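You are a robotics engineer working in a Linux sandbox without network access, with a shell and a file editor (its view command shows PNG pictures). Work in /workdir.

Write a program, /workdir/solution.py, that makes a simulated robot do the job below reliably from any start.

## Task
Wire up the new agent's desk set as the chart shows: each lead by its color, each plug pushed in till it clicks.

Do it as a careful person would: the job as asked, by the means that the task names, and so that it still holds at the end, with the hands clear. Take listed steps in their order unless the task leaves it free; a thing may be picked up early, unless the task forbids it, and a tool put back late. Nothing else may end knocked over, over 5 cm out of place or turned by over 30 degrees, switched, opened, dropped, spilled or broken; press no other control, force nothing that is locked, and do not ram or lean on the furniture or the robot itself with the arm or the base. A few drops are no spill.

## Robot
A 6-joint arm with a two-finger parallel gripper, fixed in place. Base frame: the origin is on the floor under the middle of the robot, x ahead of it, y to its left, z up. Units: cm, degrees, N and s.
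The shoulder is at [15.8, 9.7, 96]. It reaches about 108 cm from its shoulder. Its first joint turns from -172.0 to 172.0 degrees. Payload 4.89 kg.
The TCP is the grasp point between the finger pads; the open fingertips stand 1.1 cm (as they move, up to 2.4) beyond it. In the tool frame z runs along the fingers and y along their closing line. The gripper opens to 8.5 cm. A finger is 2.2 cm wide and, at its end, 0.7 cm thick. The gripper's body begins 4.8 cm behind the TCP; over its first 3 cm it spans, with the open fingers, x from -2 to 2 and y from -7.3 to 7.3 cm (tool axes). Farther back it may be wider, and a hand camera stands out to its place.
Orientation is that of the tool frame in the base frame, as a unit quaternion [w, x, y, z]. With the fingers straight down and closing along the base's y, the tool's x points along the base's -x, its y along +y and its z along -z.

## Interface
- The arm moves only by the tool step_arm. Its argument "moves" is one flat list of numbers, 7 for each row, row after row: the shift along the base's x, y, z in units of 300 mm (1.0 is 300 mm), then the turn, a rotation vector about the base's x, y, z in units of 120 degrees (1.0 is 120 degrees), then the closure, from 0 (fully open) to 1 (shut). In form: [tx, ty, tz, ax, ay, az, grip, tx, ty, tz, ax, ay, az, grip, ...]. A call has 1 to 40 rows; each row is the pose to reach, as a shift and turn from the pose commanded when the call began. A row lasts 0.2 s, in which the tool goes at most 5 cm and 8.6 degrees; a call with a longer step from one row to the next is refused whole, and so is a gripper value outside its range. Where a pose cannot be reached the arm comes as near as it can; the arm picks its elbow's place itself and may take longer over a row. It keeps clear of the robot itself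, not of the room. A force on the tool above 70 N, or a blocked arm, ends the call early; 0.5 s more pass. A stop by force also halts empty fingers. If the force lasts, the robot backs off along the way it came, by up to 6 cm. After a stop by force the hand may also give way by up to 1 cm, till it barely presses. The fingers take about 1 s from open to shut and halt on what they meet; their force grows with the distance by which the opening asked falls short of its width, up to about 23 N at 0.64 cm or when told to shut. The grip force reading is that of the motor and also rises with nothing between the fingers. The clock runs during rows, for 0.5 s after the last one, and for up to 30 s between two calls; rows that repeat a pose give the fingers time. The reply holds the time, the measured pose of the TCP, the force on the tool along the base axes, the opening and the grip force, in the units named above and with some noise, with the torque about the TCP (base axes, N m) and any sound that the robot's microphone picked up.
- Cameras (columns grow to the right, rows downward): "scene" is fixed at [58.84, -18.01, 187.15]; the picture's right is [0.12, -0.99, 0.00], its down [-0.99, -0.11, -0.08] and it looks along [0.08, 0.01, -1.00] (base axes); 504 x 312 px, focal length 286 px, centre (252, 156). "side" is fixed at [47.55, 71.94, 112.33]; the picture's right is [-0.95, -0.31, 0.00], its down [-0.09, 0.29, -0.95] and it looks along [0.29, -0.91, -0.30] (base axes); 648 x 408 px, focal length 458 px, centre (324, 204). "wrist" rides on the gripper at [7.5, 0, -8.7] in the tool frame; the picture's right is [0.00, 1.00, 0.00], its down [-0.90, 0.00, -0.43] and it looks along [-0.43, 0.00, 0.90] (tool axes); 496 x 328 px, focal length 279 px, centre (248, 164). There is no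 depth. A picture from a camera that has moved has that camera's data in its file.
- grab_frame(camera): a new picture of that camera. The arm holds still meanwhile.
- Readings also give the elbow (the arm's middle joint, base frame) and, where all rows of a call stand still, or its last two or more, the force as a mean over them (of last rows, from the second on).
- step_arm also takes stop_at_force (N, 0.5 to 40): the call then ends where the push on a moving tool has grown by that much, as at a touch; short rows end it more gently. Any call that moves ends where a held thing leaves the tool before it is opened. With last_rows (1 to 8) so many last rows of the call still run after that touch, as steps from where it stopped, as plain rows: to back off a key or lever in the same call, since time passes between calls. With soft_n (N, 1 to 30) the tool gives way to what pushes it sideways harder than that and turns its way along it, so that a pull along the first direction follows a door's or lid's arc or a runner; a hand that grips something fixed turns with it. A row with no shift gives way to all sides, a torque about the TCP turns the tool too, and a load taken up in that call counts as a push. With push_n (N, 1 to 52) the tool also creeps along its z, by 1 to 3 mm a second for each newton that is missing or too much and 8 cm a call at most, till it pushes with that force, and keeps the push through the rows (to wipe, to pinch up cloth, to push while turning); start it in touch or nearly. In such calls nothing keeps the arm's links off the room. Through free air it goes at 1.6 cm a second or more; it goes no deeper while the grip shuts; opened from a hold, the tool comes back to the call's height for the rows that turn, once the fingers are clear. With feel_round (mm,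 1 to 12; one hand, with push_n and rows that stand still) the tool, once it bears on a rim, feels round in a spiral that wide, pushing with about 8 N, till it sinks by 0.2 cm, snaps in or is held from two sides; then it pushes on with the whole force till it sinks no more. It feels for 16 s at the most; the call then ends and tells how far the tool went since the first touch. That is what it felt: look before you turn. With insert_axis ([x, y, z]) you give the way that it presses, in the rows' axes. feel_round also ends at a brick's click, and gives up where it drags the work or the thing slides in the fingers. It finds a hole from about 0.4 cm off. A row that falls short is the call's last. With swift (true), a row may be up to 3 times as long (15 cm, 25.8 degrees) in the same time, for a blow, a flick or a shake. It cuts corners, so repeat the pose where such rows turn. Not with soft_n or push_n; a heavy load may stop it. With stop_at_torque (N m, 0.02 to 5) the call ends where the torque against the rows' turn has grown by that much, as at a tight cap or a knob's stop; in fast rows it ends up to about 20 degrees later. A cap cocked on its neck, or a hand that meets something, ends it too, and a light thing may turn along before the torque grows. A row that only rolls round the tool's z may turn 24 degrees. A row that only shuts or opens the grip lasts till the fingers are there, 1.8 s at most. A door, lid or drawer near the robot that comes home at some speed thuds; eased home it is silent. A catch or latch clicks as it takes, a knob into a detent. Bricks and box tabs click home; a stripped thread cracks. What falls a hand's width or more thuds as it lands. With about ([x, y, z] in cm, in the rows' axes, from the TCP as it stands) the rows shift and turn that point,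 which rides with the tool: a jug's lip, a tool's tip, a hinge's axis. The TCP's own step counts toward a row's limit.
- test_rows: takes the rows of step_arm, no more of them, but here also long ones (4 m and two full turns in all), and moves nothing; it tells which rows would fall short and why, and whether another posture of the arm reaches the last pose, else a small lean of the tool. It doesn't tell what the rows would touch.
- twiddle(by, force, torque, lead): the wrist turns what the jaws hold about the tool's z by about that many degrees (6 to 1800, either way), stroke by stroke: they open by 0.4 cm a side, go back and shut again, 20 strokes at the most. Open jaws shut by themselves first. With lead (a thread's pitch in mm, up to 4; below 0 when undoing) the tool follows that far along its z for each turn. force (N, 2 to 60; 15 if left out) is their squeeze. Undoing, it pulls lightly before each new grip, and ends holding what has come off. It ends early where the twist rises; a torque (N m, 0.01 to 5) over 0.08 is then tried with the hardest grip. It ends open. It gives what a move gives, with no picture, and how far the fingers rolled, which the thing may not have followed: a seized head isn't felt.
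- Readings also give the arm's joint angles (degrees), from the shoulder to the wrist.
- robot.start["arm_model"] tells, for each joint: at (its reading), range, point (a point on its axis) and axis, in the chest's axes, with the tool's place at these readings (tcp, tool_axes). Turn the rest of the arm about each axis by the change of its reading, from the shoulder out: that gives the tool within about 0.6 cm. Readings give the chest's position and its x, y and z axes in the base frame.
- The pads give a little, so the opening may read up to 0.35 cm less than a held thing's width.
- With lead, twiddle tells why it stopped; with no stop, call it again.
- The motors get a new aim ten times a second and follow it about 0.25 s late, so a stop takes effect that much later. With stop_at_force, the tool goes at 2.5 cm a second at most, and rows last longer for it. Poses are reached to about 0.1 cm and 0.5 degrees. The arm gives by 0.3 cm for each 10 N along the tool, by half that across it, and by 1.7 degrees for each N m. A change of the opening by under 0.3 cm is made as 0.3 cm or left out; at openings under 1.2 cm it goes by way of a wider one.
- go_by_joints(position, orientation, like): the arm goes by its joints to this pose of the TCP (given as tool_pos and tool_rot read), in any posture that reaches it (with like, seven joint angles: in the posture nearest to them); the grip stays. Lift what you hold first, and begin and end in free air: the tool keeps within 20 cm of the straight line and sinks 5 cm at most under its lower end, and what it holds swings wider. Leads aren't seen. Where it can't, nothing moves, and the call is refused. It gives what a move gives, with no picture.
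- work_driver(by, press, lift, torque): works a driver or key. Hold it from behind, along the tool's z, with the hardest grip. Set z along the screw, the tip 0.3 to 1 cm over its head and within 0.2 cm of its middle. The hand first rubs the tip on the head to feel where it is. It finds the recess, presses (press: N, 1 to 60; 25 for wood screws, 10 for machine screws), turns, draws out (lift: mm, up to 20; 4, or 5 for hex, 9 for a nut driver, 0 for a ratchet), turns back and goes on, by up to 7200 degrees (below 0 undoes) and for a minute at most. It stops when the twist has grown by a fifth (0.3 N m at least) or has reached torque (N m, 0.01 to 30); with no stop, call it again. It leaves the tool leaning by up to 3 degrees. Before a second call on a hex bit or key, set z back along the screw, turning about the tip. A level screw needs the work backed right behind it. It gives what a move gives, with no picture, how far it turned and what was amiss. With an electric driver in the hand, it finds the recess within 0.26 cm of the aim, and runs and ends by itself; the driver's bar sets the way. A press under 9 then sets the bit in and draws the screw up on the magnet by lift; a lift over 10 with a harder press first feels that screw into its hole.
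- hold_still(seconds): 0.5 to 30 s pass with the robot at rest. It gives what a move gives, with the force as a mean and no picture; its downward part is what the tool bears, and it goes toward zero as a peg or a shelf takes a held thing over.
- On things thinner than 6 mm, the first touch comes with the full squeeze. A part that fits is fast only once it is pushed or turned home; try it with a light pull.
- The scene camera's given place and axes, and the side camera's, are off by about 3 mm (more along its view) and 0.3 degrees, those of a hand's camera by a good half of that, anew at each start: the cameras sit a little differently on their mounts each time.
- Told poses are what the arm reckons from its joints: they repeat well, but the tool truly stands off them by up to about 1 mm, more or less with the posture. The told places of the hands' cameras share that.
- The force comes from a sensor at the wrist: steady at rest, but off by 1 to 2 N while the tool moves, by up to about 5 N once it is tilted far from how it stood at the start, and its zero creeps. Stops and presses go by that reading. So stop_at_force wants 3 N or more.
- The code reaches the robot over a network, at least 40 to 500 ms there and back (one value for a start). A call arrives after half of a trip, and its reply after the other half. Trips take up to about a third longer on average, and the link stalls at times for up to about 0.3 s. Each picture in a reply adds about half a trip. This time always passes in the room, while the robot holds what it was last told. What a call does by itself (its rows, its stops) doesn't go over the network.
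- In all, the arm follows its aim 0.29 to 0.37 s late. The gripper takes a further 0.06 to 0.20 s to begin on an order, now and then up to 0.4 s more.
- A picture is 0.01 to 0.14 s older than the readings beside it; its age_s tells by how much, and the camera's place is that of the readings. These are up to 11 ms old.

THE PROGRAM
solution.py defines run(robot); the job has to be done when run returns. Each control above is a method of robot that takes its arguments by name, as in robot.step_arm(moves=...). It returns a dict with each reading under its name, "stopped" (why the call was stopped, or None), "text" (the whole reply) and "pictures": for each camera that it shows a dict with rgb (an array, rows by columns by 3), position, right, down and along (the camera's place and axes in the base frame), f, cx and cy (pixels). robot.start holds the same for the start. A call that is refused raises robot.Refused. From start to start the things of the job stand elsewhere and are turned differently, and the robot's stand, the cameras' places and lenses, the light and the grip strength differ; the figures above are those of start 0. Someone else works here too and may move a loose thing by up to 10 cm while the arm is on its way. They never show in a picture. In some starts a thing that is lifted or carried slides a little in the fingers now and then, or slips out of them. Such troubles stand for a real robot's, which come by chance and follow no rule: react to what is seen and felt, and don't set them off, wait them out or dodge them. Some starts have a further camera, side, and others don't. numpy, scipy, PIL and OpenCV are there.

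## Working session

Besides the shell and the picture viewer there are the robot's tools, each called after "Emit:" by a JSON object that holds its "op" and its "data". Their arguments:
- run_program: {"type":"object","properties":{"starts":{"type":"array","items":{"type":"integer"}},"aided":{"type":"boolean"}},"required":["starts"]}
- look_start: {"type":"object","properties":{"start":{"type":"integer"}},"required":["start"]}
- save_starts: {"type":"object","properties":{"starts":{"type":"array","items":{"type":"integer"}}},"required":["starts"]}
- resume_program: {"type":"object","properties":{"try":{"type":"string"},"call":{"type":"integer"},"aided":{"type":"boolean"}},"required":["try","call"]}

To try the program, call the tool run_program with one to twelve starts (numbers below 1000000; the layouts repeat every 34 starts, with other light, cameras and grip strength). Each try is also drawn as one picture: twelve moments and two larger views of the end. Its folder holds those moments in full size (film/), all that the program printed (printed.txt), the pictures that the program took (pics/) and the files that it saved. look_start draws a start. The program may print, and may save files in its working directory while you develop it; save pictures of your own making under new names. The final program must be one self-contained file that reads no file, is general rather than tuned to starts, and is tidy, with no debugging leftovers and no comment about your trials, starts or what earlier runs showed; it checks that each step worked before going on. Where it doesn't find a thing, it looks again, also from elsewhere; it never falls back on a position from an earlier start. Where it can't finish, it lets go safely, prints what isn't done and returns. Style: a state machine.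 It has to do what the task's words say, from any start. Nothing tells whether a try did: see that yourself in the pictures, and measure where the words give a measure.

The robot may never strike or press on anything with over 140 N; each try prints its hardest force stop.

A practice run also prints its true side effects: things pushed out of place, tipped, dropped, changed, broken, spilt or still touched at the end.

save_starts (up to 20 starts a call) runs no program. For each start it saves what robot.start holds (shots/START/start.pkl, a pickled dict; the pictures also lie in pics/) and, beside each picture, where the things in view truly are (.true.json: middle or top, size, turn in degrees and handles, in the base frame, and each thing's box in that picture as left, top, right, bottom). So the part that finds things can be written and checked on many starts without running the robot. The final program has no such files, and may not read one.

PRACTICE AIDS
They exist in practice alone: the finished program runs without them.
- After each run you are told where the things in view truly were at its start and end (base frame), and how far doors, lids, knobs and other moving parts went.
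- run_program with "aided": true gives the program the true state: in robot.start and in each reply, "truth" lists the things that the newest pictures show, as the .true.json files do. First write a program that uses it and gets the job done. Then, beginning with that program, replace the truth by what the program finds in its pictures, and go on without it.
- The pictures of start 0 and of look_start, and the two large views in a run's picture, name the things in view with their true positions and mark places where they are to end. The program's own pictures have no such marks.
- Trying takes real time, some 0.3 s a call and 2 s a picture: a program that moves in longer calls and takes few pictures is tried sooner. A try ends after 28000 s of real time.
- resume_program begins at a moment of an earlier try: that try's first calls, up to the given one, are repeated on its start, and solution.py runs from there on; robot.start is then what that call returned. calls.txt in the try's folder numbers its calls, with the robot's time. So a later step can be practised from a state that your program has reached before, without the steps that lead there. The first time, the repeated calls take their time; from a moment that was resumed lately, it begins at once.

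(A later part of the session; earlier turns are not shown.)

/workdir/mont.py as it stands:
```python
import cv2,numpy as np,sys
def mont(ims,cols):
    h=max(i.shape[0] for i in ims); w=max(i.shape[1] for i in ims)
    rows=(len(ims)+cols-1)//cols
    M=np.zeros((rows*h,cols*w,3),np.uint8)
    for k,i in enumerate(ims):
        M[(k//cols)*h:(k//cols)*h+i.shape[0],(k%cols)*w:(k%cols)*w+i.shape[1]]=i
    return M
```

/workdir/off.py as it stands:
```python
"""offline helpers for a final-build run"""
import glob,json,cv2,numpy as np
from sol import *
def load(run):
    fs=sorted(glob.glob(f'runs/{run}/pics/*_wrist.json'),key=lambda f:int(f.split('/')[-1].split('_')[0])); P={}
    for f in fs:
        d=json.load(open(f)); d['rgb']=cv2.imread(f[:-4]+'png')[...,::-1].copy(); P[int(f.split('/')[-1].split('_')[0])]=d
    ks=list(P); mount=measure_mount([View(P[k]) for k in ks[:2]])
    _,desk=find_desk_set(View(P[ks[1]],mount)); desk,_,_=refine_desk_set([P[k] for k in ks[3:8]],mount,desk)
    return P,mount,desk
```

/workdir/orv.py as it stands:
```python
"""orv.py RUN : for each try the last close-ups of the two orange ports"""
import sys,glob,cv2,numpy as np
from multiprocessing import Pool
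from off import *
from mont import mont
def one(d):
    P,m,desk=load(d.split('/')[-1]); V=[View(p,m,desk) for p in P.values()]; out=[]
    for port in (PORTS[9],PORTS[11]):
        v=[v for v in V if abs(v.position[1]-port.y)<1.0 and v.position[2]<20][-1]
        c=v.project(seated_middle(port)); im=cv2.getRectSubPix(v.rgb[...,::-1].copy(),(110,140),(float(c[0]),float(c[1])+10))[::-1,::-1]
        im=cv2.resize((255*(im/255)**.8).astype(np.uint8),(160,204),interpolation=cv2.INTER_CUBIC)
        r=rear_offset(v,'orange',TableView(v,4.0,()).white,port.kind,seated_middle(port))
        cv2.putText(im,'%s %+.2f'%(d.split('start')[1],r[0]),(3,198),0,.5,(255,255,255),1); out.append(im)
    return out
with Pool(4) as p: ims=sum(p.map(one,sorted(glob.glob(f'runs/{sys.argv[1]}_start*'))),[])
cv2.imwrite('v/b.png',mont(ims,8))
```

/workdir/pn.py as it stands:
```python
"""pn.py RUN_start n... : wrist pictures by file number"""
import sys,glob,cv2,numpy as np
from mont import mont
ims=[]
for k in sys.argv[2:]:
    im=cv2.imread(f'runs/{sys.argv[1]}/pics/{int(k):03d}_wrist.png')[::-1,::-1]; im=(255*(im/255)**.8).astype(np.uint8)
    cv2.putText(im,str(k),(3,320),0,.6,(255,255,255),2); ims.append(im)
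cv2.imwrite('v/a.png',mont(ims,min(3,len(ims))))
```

View /workdir/v/b.png

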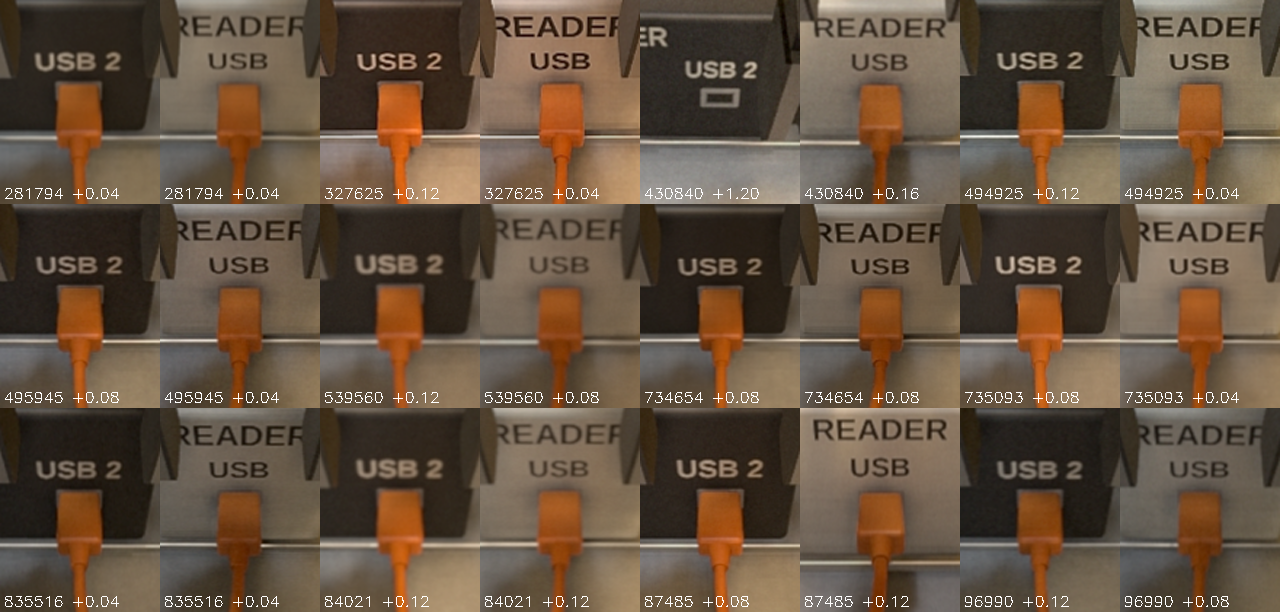

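Emit:
{"op": "run_program", "data": {"starts": [941455,970969,142594,365589,261610,304993,667455,750620,33603,37215,976774,664832]}}

```text
start 941455: the program ran to its end; ended at 883 s after 524 calls; force stops 0; side effects: none; picture: runs/066_start941455/film.png
truly, at the start (base frame, cm): red lead middle [56.7, -6.3, 74.3]; red plug middle [65.5, 1.2, 74.5], turned -65.0 degrees; red plug middle [68.1, -4.2, 74.5], turned -65.0 degrees; green lead middle [55.7, 14.0, 74.3]; green plug middle [67.2, 12.2, 74.5], turned -114.0 degrees; green plug middle [64.8, 6.7, 74.5], turned -114.0 degrees; blue lead middle [44.2, -24.7, 74.3]; blue plug middle [55.0, -20.4, 74.6], turned -82.0 degrees; blue plug middle [55.7, -27.2, 74.6], turned -88.0 degrees; yellow lead middle [57.1, -18.5, 74.3]; yellow plug middle [66.2, -11.3, 74.6], turned -67.0 degrees; yellow plug middle [68.5, -16.8, 74.6], turned -66.0 degrees; purple lead middle [52.4, -44.5, 74.3]; purple plug middle [63.6, -46.3, 74.5], turned -115.0 degrees; purple plug middle [61.1, -51.8, 74.5], turned -115.0 degrees; orange lead middle [55.4, -36.4, 74.3]
truly, at the end (base frame, cm): red lead middle [59.3, 17.7, 75.8]; red plug middle [70.4, 21.5, 77.3], turned -90.0 degrees; red plug middle [70.4, 13.7, 77.3], turned -90.0 degrees; green lead middle [59.5, 3.3, 75.8]; green plug middle [70.4, 8.3, 77.3], turned -90.0 degrees; green plug middle [70.3, 0.5, 77.3], turned -90.0 degrees; blue lead middle [59.7, -13.0, 75.8]; blue plug middle [70.3, -5.5, 77.3], turned -90.0 degrees; blue plug middle [70.3, -20.6, 77.3], turned -90.0 degrees; yellow lead middle [60.0, -20.2, 75.7]; yellow plug middle [70.3, -11.5, 77.3], turned -90.0 degrees; yellow plug middle [70.3, -29.0, 77.3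], turned -90.0 degrees; purple lead middle [59.6, -41.9, 75.8]; purple plug middle [70.1, -35.1, 77.3], turned -90.0 degrees; purple plug middle [70.1, -48.9, 77.3], turned -90.0 degrees; orange lead middle [59.8, -49.2, 75.8]
All twelve plugs have clicked home.

start 970969: the program ran to its end; ended at 1089 s after 610 calls; force stops 0; side effects: none; picture: runs/066_start970969/film.png
truly, at the start (base frame, cm): red lead middle [60.4, -8.5, 74.3]; red plug middle [70.5, -2.7, 74.5], turned -75.0 degrees; red plug middle [72.0, -8.5, 74.5], turned -76.0 degrees; green lead middle [47.2, -1.8, 74.3]; green plug middle [57.8, 3.1, 74.5], turned -80.0 degrees; green plug middle [58.8, -2.9, 74.5], turned -80.0 degrees; blue lead middle [51.9, -26.2, 74.3]; blue plug middle [63.3, -24.2, 74.6], turned -95.0 degrees; blue plug middle [62.8, -30.2, 74.6], turned -95.0 degrees; yellow lead middle [60.7, -15.8, 74.5]; yellow plug middle [71.8, -13.3, 74.6], turned -94.0 degrees; yellow plug middle [71.9, -19.6, 74.6], turned -96.0 degrees; purple lead middle [47.8, -60.4, 74.3]; purple plug middle [55.6, -52.1, 74.5], turned -59.0 degrees; purple plug middle [58.7, -57.3, 74.5], turned -59.0 degrees; orange lead middle [56.2, -47.6, 74.3]
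truly, at the end (base frame, cm): red lead middle [64.3, 12.6, 75.8]; red plug middle [75.3, 16.5, 77.3], turned -90.0 degrees; red plug middle [75.3, 8.7, 77.3], turned -90.0 degrees; green lead middle [64.4, -1.1, 75.8]; green plug middle [75.3, 3.3, 77.3], turned -90.0 degrees; green plug middle [75.3, -4.5, 77.3], turned -90.0 degrees; blue lead middle [64.7, -17.9, 75.8]; blue plug middle [75.3, -10.5, 77.3], turned -90.0 degrees; blue plug middle [75.3, -25.5, 77.3], turned -90.0 degrees; yellow lead middle [65.0, -25.2, 75.7]; yellow plug middle [75.3, -16.5, 77.3], turned -90.0 degrees; yellow plug middle [75.3, -34.0, 77.3], turned -90.0 degrees; purple lead middle [64.6, -46.7, 75.8]; purple plug middle [75.1, -40.0, 77.3], turned -90.0 degrees; purple plug middle [75.1, -53.8, 77.3], turned -90.0 degrees; orange lead middle [64.8, -53.7, 75.7]
All twelve plugs have clicked home.

start 142594: the program ran to its end; ended at 952 s after 509 calls; force stops 0; side effects: none; picture: runs/066_start142594/film.png
truly, at the start (base frame, cm): red lead middle [61.1, -0.3, 74.3]; red plug middle [71.7, 4.5, 74.5], turned -80.0 degrees; red plug middle [72.7, -1.4, 74.5], turned -80.0 degrees; green lead middle [61.4, 16.1, 74.3]; green plug middle [72.9, 14.8, 74.5], turned -111.0 degrees; green plug middle [70.7, 9.3, 74.5], turned -111.0 degrees; blue lead middle [60.9, -32.8, 74.5]; blue plug middle [67.6, -23.5, 74.6], turned -51.0 degrees; blue plug middle [71.5, -28.0, 74.6], turned -53.0 degrees; yellow lead middle [56.5, -18.2, 74.3]; yellow plug middle [66.3, -12.2, 74.6], turned -74.0 degrees; yellow plug middle [68.0, -18.0, 74.6], turned -74.0 degrees; purple lead middle [49.0, -52.3, 74.1]; purple plug middle [60.3, -53.1, 74.5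], turned -109.0 degrees; purple plug middle [58.3, -58.7, 74.5], turned -109.0 degrees; orange lead middle [61.3, -39.8, 74.3]
truly, at the end (base frame, cm): red lead middle [69.4, 13.4, 75.8]; red plug middle [80.3, 16.5, 77.3], turned -90.0 degrees; red plug middle [80.3, 8.7, 77.3], turned -90.0 degrees; green lead middle [69.3, -0.5, 75.8]; green plug middle [80.4, 3.3, 77.3], turned -90.0 degrees; green plug middle [80.3, -4.5, 77.3], turned -90.0 degrees; blue lead middle [69.7, -18.0, 75.7]; blue plug middle [80.3, -10.5, 77.3], turned -90.0 degrees; blue plug middle [80.3, -25.5, 77.3], turned -90.0 degrees; yellow lead middle [69.9, -25.3, 75.8]; yellow plug middle [80.3, -16.5, 77.3], turned -90.0 degrees; yellow plug middle [80.3, -34.0, 77.3], turned -90.0 degrees; purple lead middle [69.6, -46.6, 75.8]; purple plug middle [80.1, -40.0, 77.3], turned -90.0 degrees; purple plug middle [80.1, -53.8, 77.3], turned -90.0 degrees; orange lead middle [69.8, -54.1, 75.7]
The yellow lead is not in the fingers; looking for it.
All twelve plugs have clicked home.

start 365589: the program ran to its end; ended at 890 s after 529 calls; force stops 0; side effects: none; picture: runs/066_start365589/film.png
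truly, at the start (base frame, cm): red lead middle [61.6, 1.3, 74.4]; red plug middle [73.7, 3.8, 74.5], turned -92.0 degrees; red plug middle [71.9, -2.0, 74.5], turned -91.0 degrees; green lead middle [50.8, 8.8, 74.3]; green plug middle [62.4, 8.7, 74.5], turned -105.0 degrees; green plug middle [60.8, 3.0, 74.6], turned -108.0 degrees; blue lead middle [62.0, -19.8, 74.3]; blue plug middle [73.3, -22.5, 74.6], turned -119.0 degrees; blue plug middle [70.4, -27.8, 74.6], turned -119.0 degrees; yellow lead middle [57.1, -4.9, 74.4]; yellow plug middle [67.8, -5.8, 74.7], turned -115.0 degrees; yellow plug middle [67.3, -11.7, 74.6], turned -112.0 degrees; purple lead middle [60.6, -57.0, 74.3]; purple plug middle [68.1, -48.4, 74.5], turned -56.0 degrees; purple plug middle [71.4, -53.3, 74.5], turned -56.0 degrees; orange lead middle [54.8, -42.5, 74.3]
truly, at the end (base frame, cm): red lead middle [64.4, 17.6, 75.8]; red plug middle [75.4, 21.5, 77.3], turned -90.0 degrees; red plug middle [75.3, 13.7, 77.3], turned -90.0 degrees; green lead middle [64.3, 4.5, 75.8]; green plug middle [75.3, 8.3, 77.3], turned -90.0 degrees; green plug middle [75.3, 0.5, 77.3], turned -90.0 degrees; blue lead middle [64.7, -13.1, 75.7]; blue plug middle [75.3, -5.5, 77.3], turned -90.0 degrees; blue plug middle [75.3, -20.5, 77.3], turned -90.0 degrees; yellow lead middle [64.9, -20.1, 75.8]; yellow plug middle [75.3, -11.5, 77.3], turned -89.0 degrees; yellow plug middle [75.3, -29.0, 77.3], turned -90.0 degrees; purple lead middle [64.6, -41.9, 75.8]; purple plug middle [75.1, -35.0, 77.3], turned -90.0 degrees; purple plug middle [75.1, -48.8, 77.3], turned -90.0 degrees; orange lead middle [64.8, -49.1, 75.8]
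All twelve plugs have clicked home.

start 261610: the program ran to its end; ended at 971 s after 587 calls; force stops 0; side effects: none; picture: runs/066_start261610/film.png
truly, at the start (base frame, cm): red lead middle [58.8, -5.8, 74.3]; red plug middle [68.3, 0.9, 74.5], turned -70.0 degrees; red plug middle [70.4, -4.7, 74.5], turned -70.0 degrees; green lead middle [47.1, 12.8, 74.3]; green plug middle [58.5, 10.9, 74.5], turned -115.0 degrees; green plug middle [56.0, 5.4, 74.5], turned -115.0 degrees; blue lead middle [60.3, -19.4, 74.4]; blue plug middle [70.3, -25.0, 74.7], turned -132.0 degrees; blue plug middle [66.5, -29.2, 74.7], turned -132.0 degrees; yellow lead middle [61.0, -21.3, 74.4]; yellow plug middle [69.7, -13.7, 74.7], turned -64.0 degrees; yellow plug middle [72.3, -19.1, 74.6], turned -65.0 degrees; purple lead middle [53.1, -61.6, 74.3]; purple plug middle [60.2, -52.7, 74.5], turned -54.0 degrees; purple plug middle [63.7, -57.5, 74.5], turned -54.0 degrees; orange lead middle [56.8, -48.5, 74.3]
truly, at the end (base frame, cm): red lead middle [64.3, 12.7, 75.8]; red plug middle [75.3, 16.5, 77.3], turned -90.0 degrees; red plug middle [75.3, 8.7, 77.3], turned -90.0 degrees; green lead middle [64.4, -1.4, 75.7]; green plug middle [75.3, 3.3, 77.3], turned -90.0 degrees; green plug middle [75.3, -4.5, 77.3], turned -90.0 degrees; blue lead middle [64.7, -17.9, 75.7]; blue plug middle [75.3, -10.5, 77.3], turned -90.0 degrees; blue plug middle [75.3, -25.5, 77.3], turned -90.0 degrees; yellow lead middle [65.0, -25.0, 75.7]; yellow plug middle [75.3, -16.5, 77.3], turned -90.0 degrees; yellow plug middle [75.3, -34.0, 77.3], turned -90.0 degrees; purple lead middle [64.6, -46.9, 75.8]; purple plug middle [75.1, -40.0, 77.3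], turned -90.0 degrees; purple plug middle [75.1, -53.8, 77.3], turned -90.0 degrees; orange lead middle [64.8, -54.1, 75.7]
All twelve plugs have clicked home.

start 304993: the program ran to its end; ended at 739 s after 472 calls; force stops 0; side effects: none; picture: runs/066_start304993/film.png
truly, at the start (base frame, cm): red lead middle [61.4, -1.7, 74.3]; red plug middle [70.8, 4.6, 74.5], turned -70.0 degrees; red plug middle [73.2, -0.9, 74.5], turned -75.0 degrees; green lead middle [66.6, 17.1, 74.3]; green plug middle [75.1, 24.9, 74.5], turned -63.0 degrees; green plug middle [77.9, 19.6, 74.5], turned -62.0 degrees; blue lead middle [64.4, -25.7, 74.5]; blue plug middle [75.6, -22.5, 74.6], turned -90.0 degrees; blue plug middle [75.5, -28.5, 74.6], turned -89.0 degrees; yellow lead middle [67.7, -13.3, 74.3]; yellow plug middle [79.6, -11.6, 74.6], turned -92.0 degrees; yellow plug middle [77.9, -16.5, 74.6], turned -91.0 degrees; purple lead middle [57.1, -45.3, 74.3]; purple plug middle [68.5, -45.5, 74.5], turned -107.0 degrees; purple plug middle [66.7, -51.3, 74.5], turned -107.0 degrees; orange lead middle [61.5, -33.2, 74.4]
truly, at the end (base frame, cm): red lead middle [74.3, 17.6, 75.8]; red plug middle [85.3, 21.5, 77.3], turned -90.0 degrees; red plug middle [85.3, 13.7, 77.3], turned -90.0 degrees; green lead middle [74.3, 4.5, 75.7]; green plug middle [85.3, 8.3, 77.3], turned -90.0 degrees; green plug middle [85.3, 0.5, 77.3], turned -90.0 degrees; blue lead middle [74.8, -13.2, 75.7]; blue plug middle [85.3, -5.5, 77.3], turned -90.0 degrees; blue plug middle [85.3, -20.5, 77.3], turned -90.0 degrees; yellow lead middle [75.0, -20.3, 75.7]; yellow plug middle [85.3, -11.5, 77.3], turned -90.0 degrees; yellow plug middle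 [85.3, -29.0, 77.3], turned -90.0 degrees; purple lead middle [74.6, -41.8, 75.8]; purple plug middle [85.1, -35.0, 77.3], turned -90.0 degrees; purple plug middle [85.1, -48.8, 77.3], turned -90.0 degrees; orange lead middle [74.8, -49.0, 75.7]
All twelve plugs have clicked home.

start 667455: the program ran to its end; ended at 903 s after 638 calls; force stops 0; side effects: none; picture: runs/066_start667455/film.png
truly, at the start (base frame, cm): red lead middle [61.9, -6.4, 74.4]; red plug middle [73.1, -3.5, 74.6], turned -88.0 degrees; red plug middle [73.1, -9.5, 74.5], turned -91.0 degrees; green lead middle [62.0, -0.6, 74.4]; green plug middle [71.5, 6.1, 74.5], turned -70.0 degrees; green plug middle [73.6, 0.4, 74.5], turned -71.0 degrees; blue lead middle [49.0, -32.4, 74.4]; blue plug middle [58.3, -25.6, 74.6], turned -70.0 degrees; blue plug middle [60.4, -31.4, 74.8], turned -69.0 degrees; yellow lead middle [55.4, -22.3, 74.3]; yellow plug middle [63.4, -14.2, 74.6], turned -57.0 degrees; yellow plug middle [66.6, -19.2, 74.6], turned -57.0 degrees; purple lead middle [48.2, -62.0, 74.3]; purple plug middle [55.6, -53.4, 74.5], turned -56.0 degrees; purple plug middle [59.0, -58.4, 74.5], turned -56.0 degrees; orange lead middle [55.9, -34.3, 74.3]
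truly, at the end (base frame, cm): red lead middle [65.5, 9.3, 75.6]; red plug middle [75.4, 16.5, 77.3], turned -90.0 degrees; red plug middle [75.3, 8.7, 77.3], turned -90.0 degrees; green lead middle [65.4, 0.7, 75.9]; green plug middle [75.4, 3.3, 77.3], turned 90.0 degrees; green plug middle [75.3, -4.5, 77.3], turned 90.0 degrees; blue lead middle [64.7, -18.1, 75.7]; blue plug middle [75.3, -10.6, 77.3], turned -90.0 degrees; blue plug middle [75.3, -25.6, 77.3], turned -90.0 degrees; yellow lead middle [65.0, -25.1, 75.7]; yellow plug middle [75.3, -16.6, 77.3], turned -90.0 degrees; yellow plug middle [75.3, -34.1, 77.3], turned -90.0 degrees; purple lead middle [64.6, -47.0, 75.7]; purple plug middle [75.1, -40.1, 77.3], turned -90.0 degrees; purple plug middle [75.1, -53.9, 77.3], turned -90.0 degrees; orange lead middle [64.8, -54.1, 75.8]
The grip on the red lead did not hold; trying anew.
The grip on the red lead did not hold; trying anew.
The plug in the phone NET port is not surely home; pressing it again.
All twelve plugs have clicked home.

start 750620: the program ran to its end; ended at 853 s after 539 calls; force stops 0; side effects: none; picture: runs/066_start750620/film.png
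truly, at the start (base frame, cm): red lead middle [62.1, 2.9, 74.3]; red plug middle [73.7, 3.1, 74.5], turned -104.0 degrees; red plug middle [72.3, -2.7, 74.5], turned -104.0 degrees; green lead middle [63.2, 22.9, 74.3]; green plug middle [74.4, 20.0, 74.5], turned -119.0 degrees; green plug middle [71.5, 14.8, 74.5], turned -119.0 degrees; blue lead middle [54.9, -29.0, 74.3]; blue plug middle [65.1, -23.6, 74.7], turned -77.0 degrees; blue plug middle [66.5, -29.4, 74.6], turned -77.0 degrees; yellow lead middle [65.6, -23.9, 74.3]; yellow plug middle [72.9, -14.9, 74.6], turned -54.0 degrees; yellow plug middle [76.4, -19.7, 74.6], turned -54.0 degrees; purple lead middle [55.4, -58.6, 74.3]; purple plug middle [63.3, -50.5, 74.5], turned -60.0 degrees; purple plug middle [66.3, -55.7, 74.5], turned -60.0 degrees; orange lead middle [60.4, -36.9, 74.3]
truly, at the end (base frame, cm): red lead middle [69.4, 13.2, 75.8]; red plug middle [80.3, 16.5, 77.3], turned -90.0 degrees; red plug middle [80.3, 8.7, 77.3], turned -90.0 degrees; green lead middle [69.3, -0.2, 75.8]; green plug middle [80.3, 3.3, 77.3], turned -90.0 degrees; green plug middle [80.3, -4.5, 77.3], turned -90.0 degrees; blue lead middle [69.8, -17.7, 75.8]; blue plug middle [80.3, -10.5, 77.3], turned -90.0 degrees; blue plug middle [80.3, -25.5, 77.3], turned -90.0 degrees; yellow lead middle [70.0, -25.3, 75.7]; yellow plug middle [80.3, -16.5, 77.3], turned -90.0 degrees; yellow plug middle [80.3, -34.0, 77.3], turned -90.0 degrees; purple lead middle [69.6, -46.9, 75.8]; purple plug middle [80.1, -40.0, 77.3], turned -90.0 degrees; purple plug middle [80.1, -53.8, 77.3], turned -90.0 degrees; orange lead middle [69.8, -54.0, 75.7]
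The plug in the phone PC port is not surely home; pressing it again.
All twelve plugs have clicked home.

start 33603: the program ran to its end; ended at 845 s after 549 calls; force stops 0; side effects: none; picture: runs/066_start33603/film.png
truly, at the start (base frame, cm): red lead middle [60.7, -6.7, 74.3]; red plug middle [71.9, -3.9, 74.5], turned -91.0 degrees; red plug middle [71.8, -9.9, 74.5], turned -91.0 degrees; green lead middle [63.9, 11.0, 74.3]; green plug middle [75.5, 10.6, 74.5], turned -107.0 degrees; green plug middle [73.8, 4.8, 74.5], turned -107.0 degrees; blue lead middle [54.9, -30.7, 74.4]; blue plug middle [63.8, -23.2, 74.7], turned -65.0 degrees; blue plug middle [66.3, -28.7, 74.6], turned -65.0 degrees; yellow lead middle [61.1, -23.0, 74.3]; yellow plug middle [69.4, -14.9, 74.6], turned -61.0 degrees; yellow plug middle [72.3, -20.2, 74.6], turned -61.0 degrees; purple lead middle [51.9, -52.4, 74.2]; purple plug middle [63.0, -50.3, 74.5], turned -95.0 degrees; purple plug middle [62.5, -56.3, 74.5], turned -95.0 degrees; orange lead middle [64.1, -39.0, 74.3]
truly, at the end (base frame, cm): red lead middle [69.3, 12.6, 75.8]; red plug middle [80.3, 16.5, 77.3], turned -90.0 degrees; red plug middle [80.3, 8.7, 77.3], turned -90.0 degrees; green lead middle [69.4, -1.3, 75.7]; green plug middle [80.3, 3.3, 77.3], turned -90.0 degrees; green plug middle [80.3, -4.5, 77.3], turned -90.0 degrees; blue lead middle [69.7, -17.9, 75.8]; blue plug middle [80.3, -10.5, 77.3], turned -90.0 degrees; blue plug middle [80.3, -25.5, 77.3], turned -90.0 degrees; yellow lead middle [70.0, -25.3, 75.7]; yellow plug middle [80.3, -16.5, 77.3], turned -89.0 degrees; yellow plug middle [80.3, -34.0, 77.3], turned -90.0 degrees; purple lead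 middle [69.6, -46.8, 75.8]; purple plug middle [80.1, -40.0, 77.3], turned -90.0 degrees; purple plug middle [80.1, -53.8, 77.3], turned -90.0 degrees; orange lead middle [69.8, -54.1, 75.8]
All twelve plugs have clicked home.

start 37215: the program ran to its end; ended at 889 s after 500 calls; force stops 0; side effects: none; picture: runs/066_start37215/film.png
truly, at the start (base frame, cm): red lead middle [56.2, -14.7, 74.3]; red plug middle [66.9, -10.3, 74.5], turned -82.0 degrees; red plug middle [67.7, -16.2, 74.5], turned -82.0 degrees; green lead middle [41.1, 3.8, 74.2]; green plug middle [52.6, 5.3, 74.5], turned -98.0 degrees; green plug middle [51.8, -0.6, 74.5], turned -98.0 degrees; blue lead middle [44.5, -31.3, 74.3]; blue plug middle [56.0, -29.9, 74.6], turned -98.0 degrees; blue plug middle [55.1, -35.9, 74.6], turned -98.0 degrees; yellow lead middle [52.5, -25.6, 74.3]; yellow plug middle [62.6, -21.8, 74.6], turned -74.0 degrees; yellow plug middle [64.3, -27.5, 74.6], turned -74.0 degrees; purple lead middle [41.6, -53.7, 74.2]; purple plug middle [52.2, -49.7, 74.5], turned -85.0 degrees; purple plug middle [52.8, -55.6, 74.5], turned -85.0 degrees; orange lead middle [54.7, -57.6, 74.4]
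truly, at the end (base frame, cm): red lead middle [59.3, 7.6, 75.8]; red plug middle [70.3, 11.5, 77.3], turned -90.0 degrees; red plug middle [70.4, 3.7, 77.3], turned -90.0 degrees; green lead middle [59.5, -7.1, 75.7]; green plug middle [70.2, -1.7, 77.3], turned -90.0 degrees; green plug middle [70.3, -9.5, 77.3], turned -90.0 degrees; blue lead middle [59.7, -23.0, 75.8]; blue plug middle [70.3, -15.6, 77.3], turned -90.0 degrees; blue plug middle [70.3, -30.5, 77.3], turned -90.0 degrees; yellow lead middle [60.1, -29.4, 75.7]; yellow plug middle [70.3, -21.5, 77.3], turned -90.0 degrees; yellow plug middle [70.3, -39.0, 77.3], turned -90.0 degrees; purple lead middle [59.7, -51.3, 75.8]; purple plug middle [70.1, -45.0, 77.3], turned -90.0 degrees; purple plug middle [70.1, -58.8, 77.3], turned -90.0 degrees; orange lead middle [59.8, -59.1, 75.7]
The plug in the headset amp PHONE port is not surely home; pressing it again.
The grip on the purple lead did not hold; trying anew.
The plug in the headset amp REC port is not surely home; pressing it again.
All twelve plugs have clicked home.

start 976774: the program ran to its end; ended at 916 s after 634 calls; force stops 0; side effects: none; picture: runs/066_start976774/film.png
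truly, at the start (base frame, cm): red lead middle [61.8, 0.0, 74.3]; red plug middle [71.5, 6.4, 74.5], turned -72.0 degrees; red plug middle [73.3, 0.7, 74.5], turned -72.0 degrees; green lead middle [49.2, 10.3, 74.3]; green plug middle [60.8, 9.2, 74.5], turned -110.0 degrees; green plug middle [58.7, 3.6, 74.6], turned -110.0 degrees; blue lead middle [54.6, -17.7, 74.5]; blue plug middle [66.0, -19.7, 74.7], turned -115.0 degrees; blue plug middle [63.5, -25.1, 74.6], turned -115.0 degrees; yellow lead middle [58.1, -12.4, 74.3]; yellow plug middle [68.0, -6.5, 74.6], turned -74.0 degrees; yellow plug middle [69.7, -12.3, 74.6], turned -74.0 degrees; purple lead middle [58.7, -57.6, 74.3]; purple plug middle [69.9, -55.9, 74.5], turned -97.0 degrees; purple plug middle [69.2, -61.9, 74.5], turned -97.0 degrees; orange lead middle [54.2, -36.2, 74.3]
truly, at the end (base frame, cm): red lead middle [64.3, 17.4, 75.8]; red plug middle [75.3, 21.5, 77.3], turned -90.0 degrees; red plug middle [75.3, 13.7, 77.3], turned -90.0 degrees; green lead middle [64.4, 3.5, 75.7]; green plug middle [75.3, 8.3, 77.3], turned -90.0 degrees; green plug middle [75.3, 0.5, 77.3], turned -90.0 degrees; blue lead middle [64.7, -13.0, 75.7]; blue plug middle [75.2, -5.5, 77.3], turned -90.0 degrees; blue plug middle [75.3, -20.5, 77.3], turned -90.0 degrees; yellow lead middle [65.0, -20.3, 75.7]; yellow plug middle [75.3, -11.5, 77.3], turned -90.0 degrees; yellow plug middle [75.3, -29.0, 77.3], turned -90.0 degrees; purple lead middle [64.6, -41.9, 75.7]; purple plug middle [75.1, -35.0, 77.3], turned -90.0 degrees; purple plug middle [75.1, -48.8, 77.3], turned -90.0 degrees; orange lead middle [64.8, -49.1, 75.9]
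The blue lead is not in the fingers; looking for it.
The plug in the phone NET port is not surely home; pressing it again.
The plug in the phone NET port is not surely home; pressing it again.
The plug in the headset amp PHONE port is not surely home; pressing it again.
All twelve plugs have clicked home.

start 664832: the program ran to its end; ended at 781 s after 453 calls; force stops 0; side effects: none; picture: runs/066_start664832/film.png
truly, at the start (base frame, cm): red lead middle [60.2, -1.4, 74.3]; red plug middle [71.8, -1.3, 74.5], turned -104.0 degrees; red plug middle [70.3, -7.1, 74.5], turned -104.0 degrees; green lead middle [60.9, 11.8, 74.3]; green plug middle [70.9, 17.7, 74.5], turned -75.0 degrees; green plug middle [72.5, 11.9, 74.5], turned -75.0 degrees; blue lead middle [50.9, -22.3, 74.4]; blue plug middle [62.5, -22.7, 74.6], turned -107.0 degrees; blue plug middle [60.6, -28.5, 74.7], turned -107.0 degrees; yellow lead middle [61.4, -19.4, 74.3]; yellow plug middle [70.1, -16.7, 74.6], turned -60.0 degrees; yellow plug middle [73.1, -21.9, 74.6], turned -60.0 degrees; purple lead middle [57.7, -46.3, 74.3]; purple plug middle [69.0, -46.9, 74.5], turned -109.0 degrees; purple plug middle [67.1, -52.6, 74.5], turned -109.0 degrees; orange lead middle [56.6, -31.4, 74.3]
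truly, at the end (base frame, cm): red lead middle [64.3, 17.7, 75.8]; red plug middle [75.3, 21.5, 77.3], turned -90.0 degrees; red plug middle [75.4, 13.7, 77.3], turned -90.0 degrees; green lead middle [64.4, 3.6, 75.8]; green plug middle [75.3, 8.3, 77.3], turned -90.0 degrees; green plug middle [75.3, 0.5, 77.3], turned -90.0 degrees; blue lead middle [64.7, -13.0, 75.8]; blue plug middle [75.3, -5.5, 77.3], turned -90.0 degrees; blue plug middle [75.3, -20.5, 77.3], turned -90.0 degrees; yellow lead middle [65.6, -18.3, 75.7]; yellow plug middle [75.3, -11.5, 77.3], turned -90.0 degrees; yellow plug middle [75.3, -29.0, 77.3], turned -90.0 degrees; purple lead middle [64.6, -41.9, 75.8]; purple plug middle [75.1, -35.0, 77.3], turned -90.0 degrees; purple plug middle [75.1, -48.8, 77.3], turned -90.0 degrees; orange lead middle [64.8, -49.1, 75.8]
All twelve plugs have clicked home.
```

```bash
cd /workdir && python orv.py 066 && ls runs/066_start667455/film | head -20; ls runs/066_start667455/pics | tail -5
```

```text
00_0s.png
01_38s.png
02_70s.png
03_117s.png
04_165s.png
05_210s.png
06_294s.png
07_376s.png
08_530s.png
09_727s.png
10_807s.png
11_903s.png
685_wrist.png
687_wrist.json
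687_wrist.png
689_wrist.json
689_wrist.png
```

View /workdir/v/b.png

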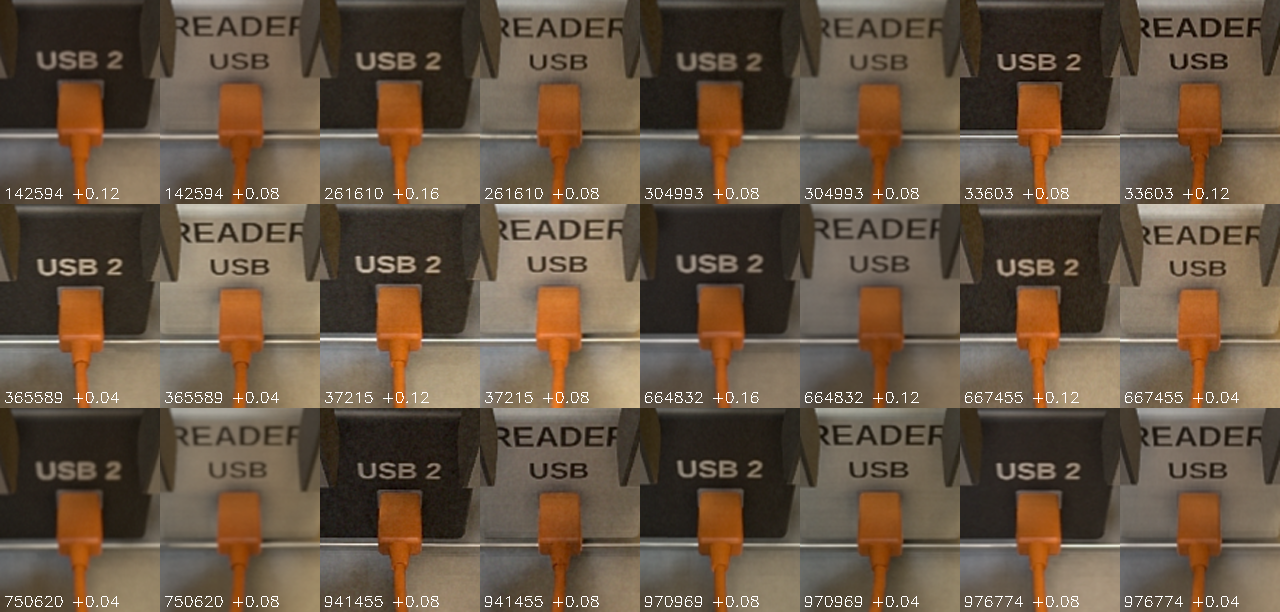

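View /workdir/runs/066_start667455/film.png

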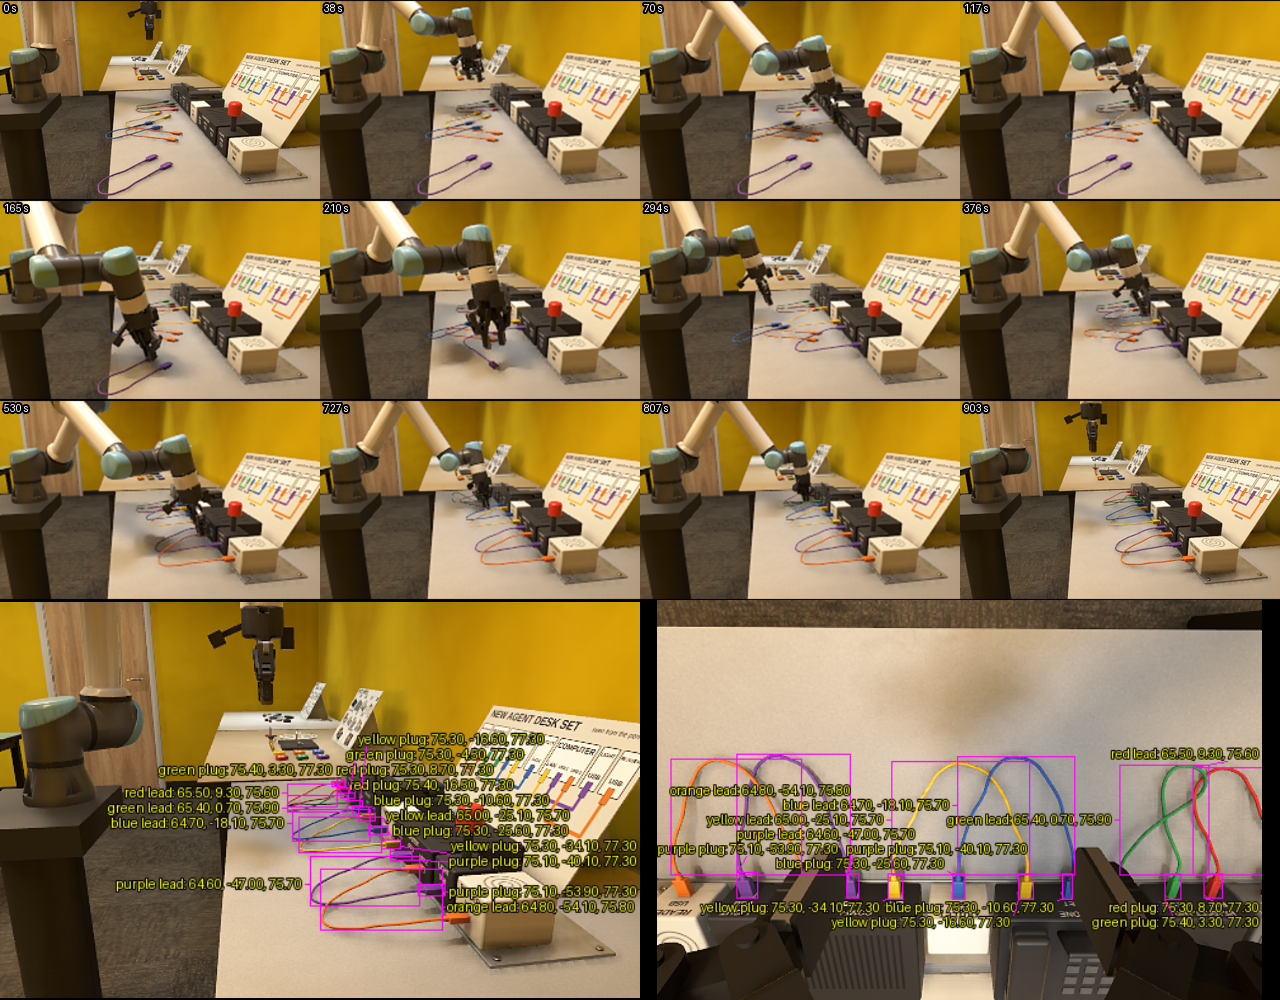

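```bash
cd /workdir && ls runs/066_start667455/pics | grep png | tail -22 | tr '\n' ' '; cat runs/066_start667455/printed.txt; grep -n -i -E "click" runs/066_start667455/calls.txt | head -20; sed -n 1,110p src/a_model.py
```

```text
595_wrist.png 605_wrist.png 608_wrist.png 611_wrist.png 622_wrist.png 630_wrist.png 633_wrist.png 636_wrist.png 647_wrist.png 656_wrist.png 658_wrist.png 660_wrist.png 662_wrist.png 664_wrist.png 674_wrist.png 676_wrist.png 678_wrist.png 680_wrist.png 682_wrist.png 685_wrist.png 687_wrist.png 689_wrist.png The grip on the red lead did not hold; trying anew.
The grip on the red lead did not hold; trying anew.
The plug in the phone NET port is not surely home; pressing it again.
All twelve plugs have clicked home.
"""Wire up the desk set as its chart shows, with the wrist camera, the force sensor and the microphone.

Units are cm, degrees and N. The "desk frame" has its origin on the table under the outlet's port,
x into the devices, y to the left along the row of ports and z up.
"""
from collections import namedtuple
from itertools import product

import cv2
import numpy as np
from scipy import ndimage, optimize
from scipy.spatial.transform import Rotation

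# ---------------------------------------------------------------- the shapes of the things

Kind = namedtuple("Kind", "width height tip hole")
AUDIO = Kind(1.1, 1.1, 1.5, (0.5, 0.5))
NETWORK = Kind(1.5, 1.3, 1.4, (1.3, 0.95))
USB = Kind(1.7, 1.0, 1.0, (1.3, 0.55))
BODY, RELIEF, CORD, CORD_LENGTH = 2.6, 1.0, 0.4, 33.0

Port = namedtuple("Port", "name y kind")
PORTS = [Port("recorder AUDIO", 42.0, AUDIO), Port("headset amp REC", 34.2, AUDIO),
         Port("headset amp PHONE", 28.8, AUDIO), Port("phone AMP", 21.0, AUDIO),
         Port("phone NET", 15.0, NETWORK), Port("phone PC", 9.0, NETWORK),
         Port("outlet DATA", 0.0, NETWORK), Port("computer LAN", -8.5, NETWORK),
         Port("computer USB 1", -14.5, USB), Port("computer USB 2", -20.5, USB),
         Port("light USB", -28.3, USB), Port("reader USB", -36.7, USB)]
PORT_HEIGHT, BEZEL, SEATED_GAP = 3.3, 0.32, 0.2

Device = namedtuple("Device", "y width shade title_width")
DEVICES = [Device(42.0, 7.8, 0.38, 6.6), Device(31.5, 11.0, 0.17, 7.7), Device(15.0, 19.6, 0.17, 4.3),
           Device(0.0, 8.0, 0.85, 4.9), Device(-14.5, 18.4, 0.17, 7.0), Device(-28.3, 6.6, 0.17, 3.7),
           Device(-36.7, 7.8, 0.8, 5.2)]
DEVICE_FOOT, DEVICE_TOP = 0.7, 7.6
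TABLE_FRONT, TABLE_RIGHT, TABLE_LEFT = -32.0, -55.0, 59.0

HUES = {"red": 4.0, "orange": 27.0, "yellow": 52.0, "green": 132.0, "blue": 213.0, "purple": 275.0}

CAMERA_AT = np.array([7.5, 0.0, -8.83])
CAMERA_AXES = np.array([[0.0, 1.0, 0.0], [-0.9027, 0.0, -0.4302], [-0.4302, 0.0, 0.9027]])
FULL_OPENING = 8.5
PAD_EDGES = [((1.30, -2.2), (1.22, 0.2)), ((0.6, 0.99), (-0.6, 1.05)), ((-1.18, 0.5), (-1.18, -0.9))]


def turn(yaw):
    return Rotation.from_euler("z", yaw, degrees=True).as_matrix()


def heading(yaw):
    return turn(yaw)[:, 0]


def wrap(angle):
    return (angle + 180.0) % 360.0 - 180.0


class Pose(namedtuple("Pose", "x y z yaw pitch roll", defaults=[0.0, 0.0, 0.0])):
    """A pose of the hand: fingers down and leaning forward by pitch, the camera behind them."""
    DOWN = np.diag([-1.0, 1.0, -1.0])

    @classmethod
    def of(cls, position, axes):
        yaw, roll, lean = Rotation.from_matrix(axes @ cls.DOWN).as_euler("ZXY", degrees=True)
        return cls(*position, yaw, -lean, roll)

    @property
    def position(self):
        return np.array(self[:3], float)

    @property
    def axes(self):
        return Rotation.from_euler("ZXY", [self.yaw, self.roll, -self.pitch], degrees=True).as_matrix() @ self.DOWN

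    def moved(self, ahead=0.0, left=0.0, up=0.0):
        return Pose(*(self.position + turn(self.yaw) @ (ahead, left, up)), *self[3:])


class Frame:
    """An upright frame within the robot's base frame."""

    def __init__(self, origin=(0.0, 0.0, 0.0), yaw=0.0):
        self.origin, self.yaw, self.axes = np.array(origin, float), yaw, turn(yaw)

    def to_base(self, points):
        return np.asarray(points, float) @ self.axes.T + self.origin

    def from_base(self, points):
        return (np.asarray(points, float) - self.origin) @ self.axes


class View:
    """A wrist picture whose camera is placed in a given frame."""

    def __init__(self, picture, mount=(0.0, 0.0, 0.0), frame=None):
        frame = frame or Frame()
        axes = np.array([picture["right"], picture["down"], picture["along"]], float)
        self.position = frame.from_base(np.array(picture["position"], float) + np.asarray(mount) @ axes)
        self.axes = axes @ frame.axes
        self.rgb = np.asarray(picture["rgb"], np.uint8)
        self.grey = self.rgb.astype(np.float32).mean(axis=2)
        self.focal = float(picture["f"])
        self.centre = np.array([picture["cx"], picture["cy"]], float) - 0.5
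        self.mount = np.asarray(mount, float)

    def pixel(self, in_camera):
        return self.centre + self.focal * in_camera[..., :2] / np.maximum(in_camera[..., 2:], 0.5)

    def project(self, points):
        return self.pixel((np.asarray(points, float) - self.position) @ self.axes.T)
```

```bash
cd /workdir && python pn.py 066_start667455 674 676 678 680 682 685
```

```text
(no output)
```

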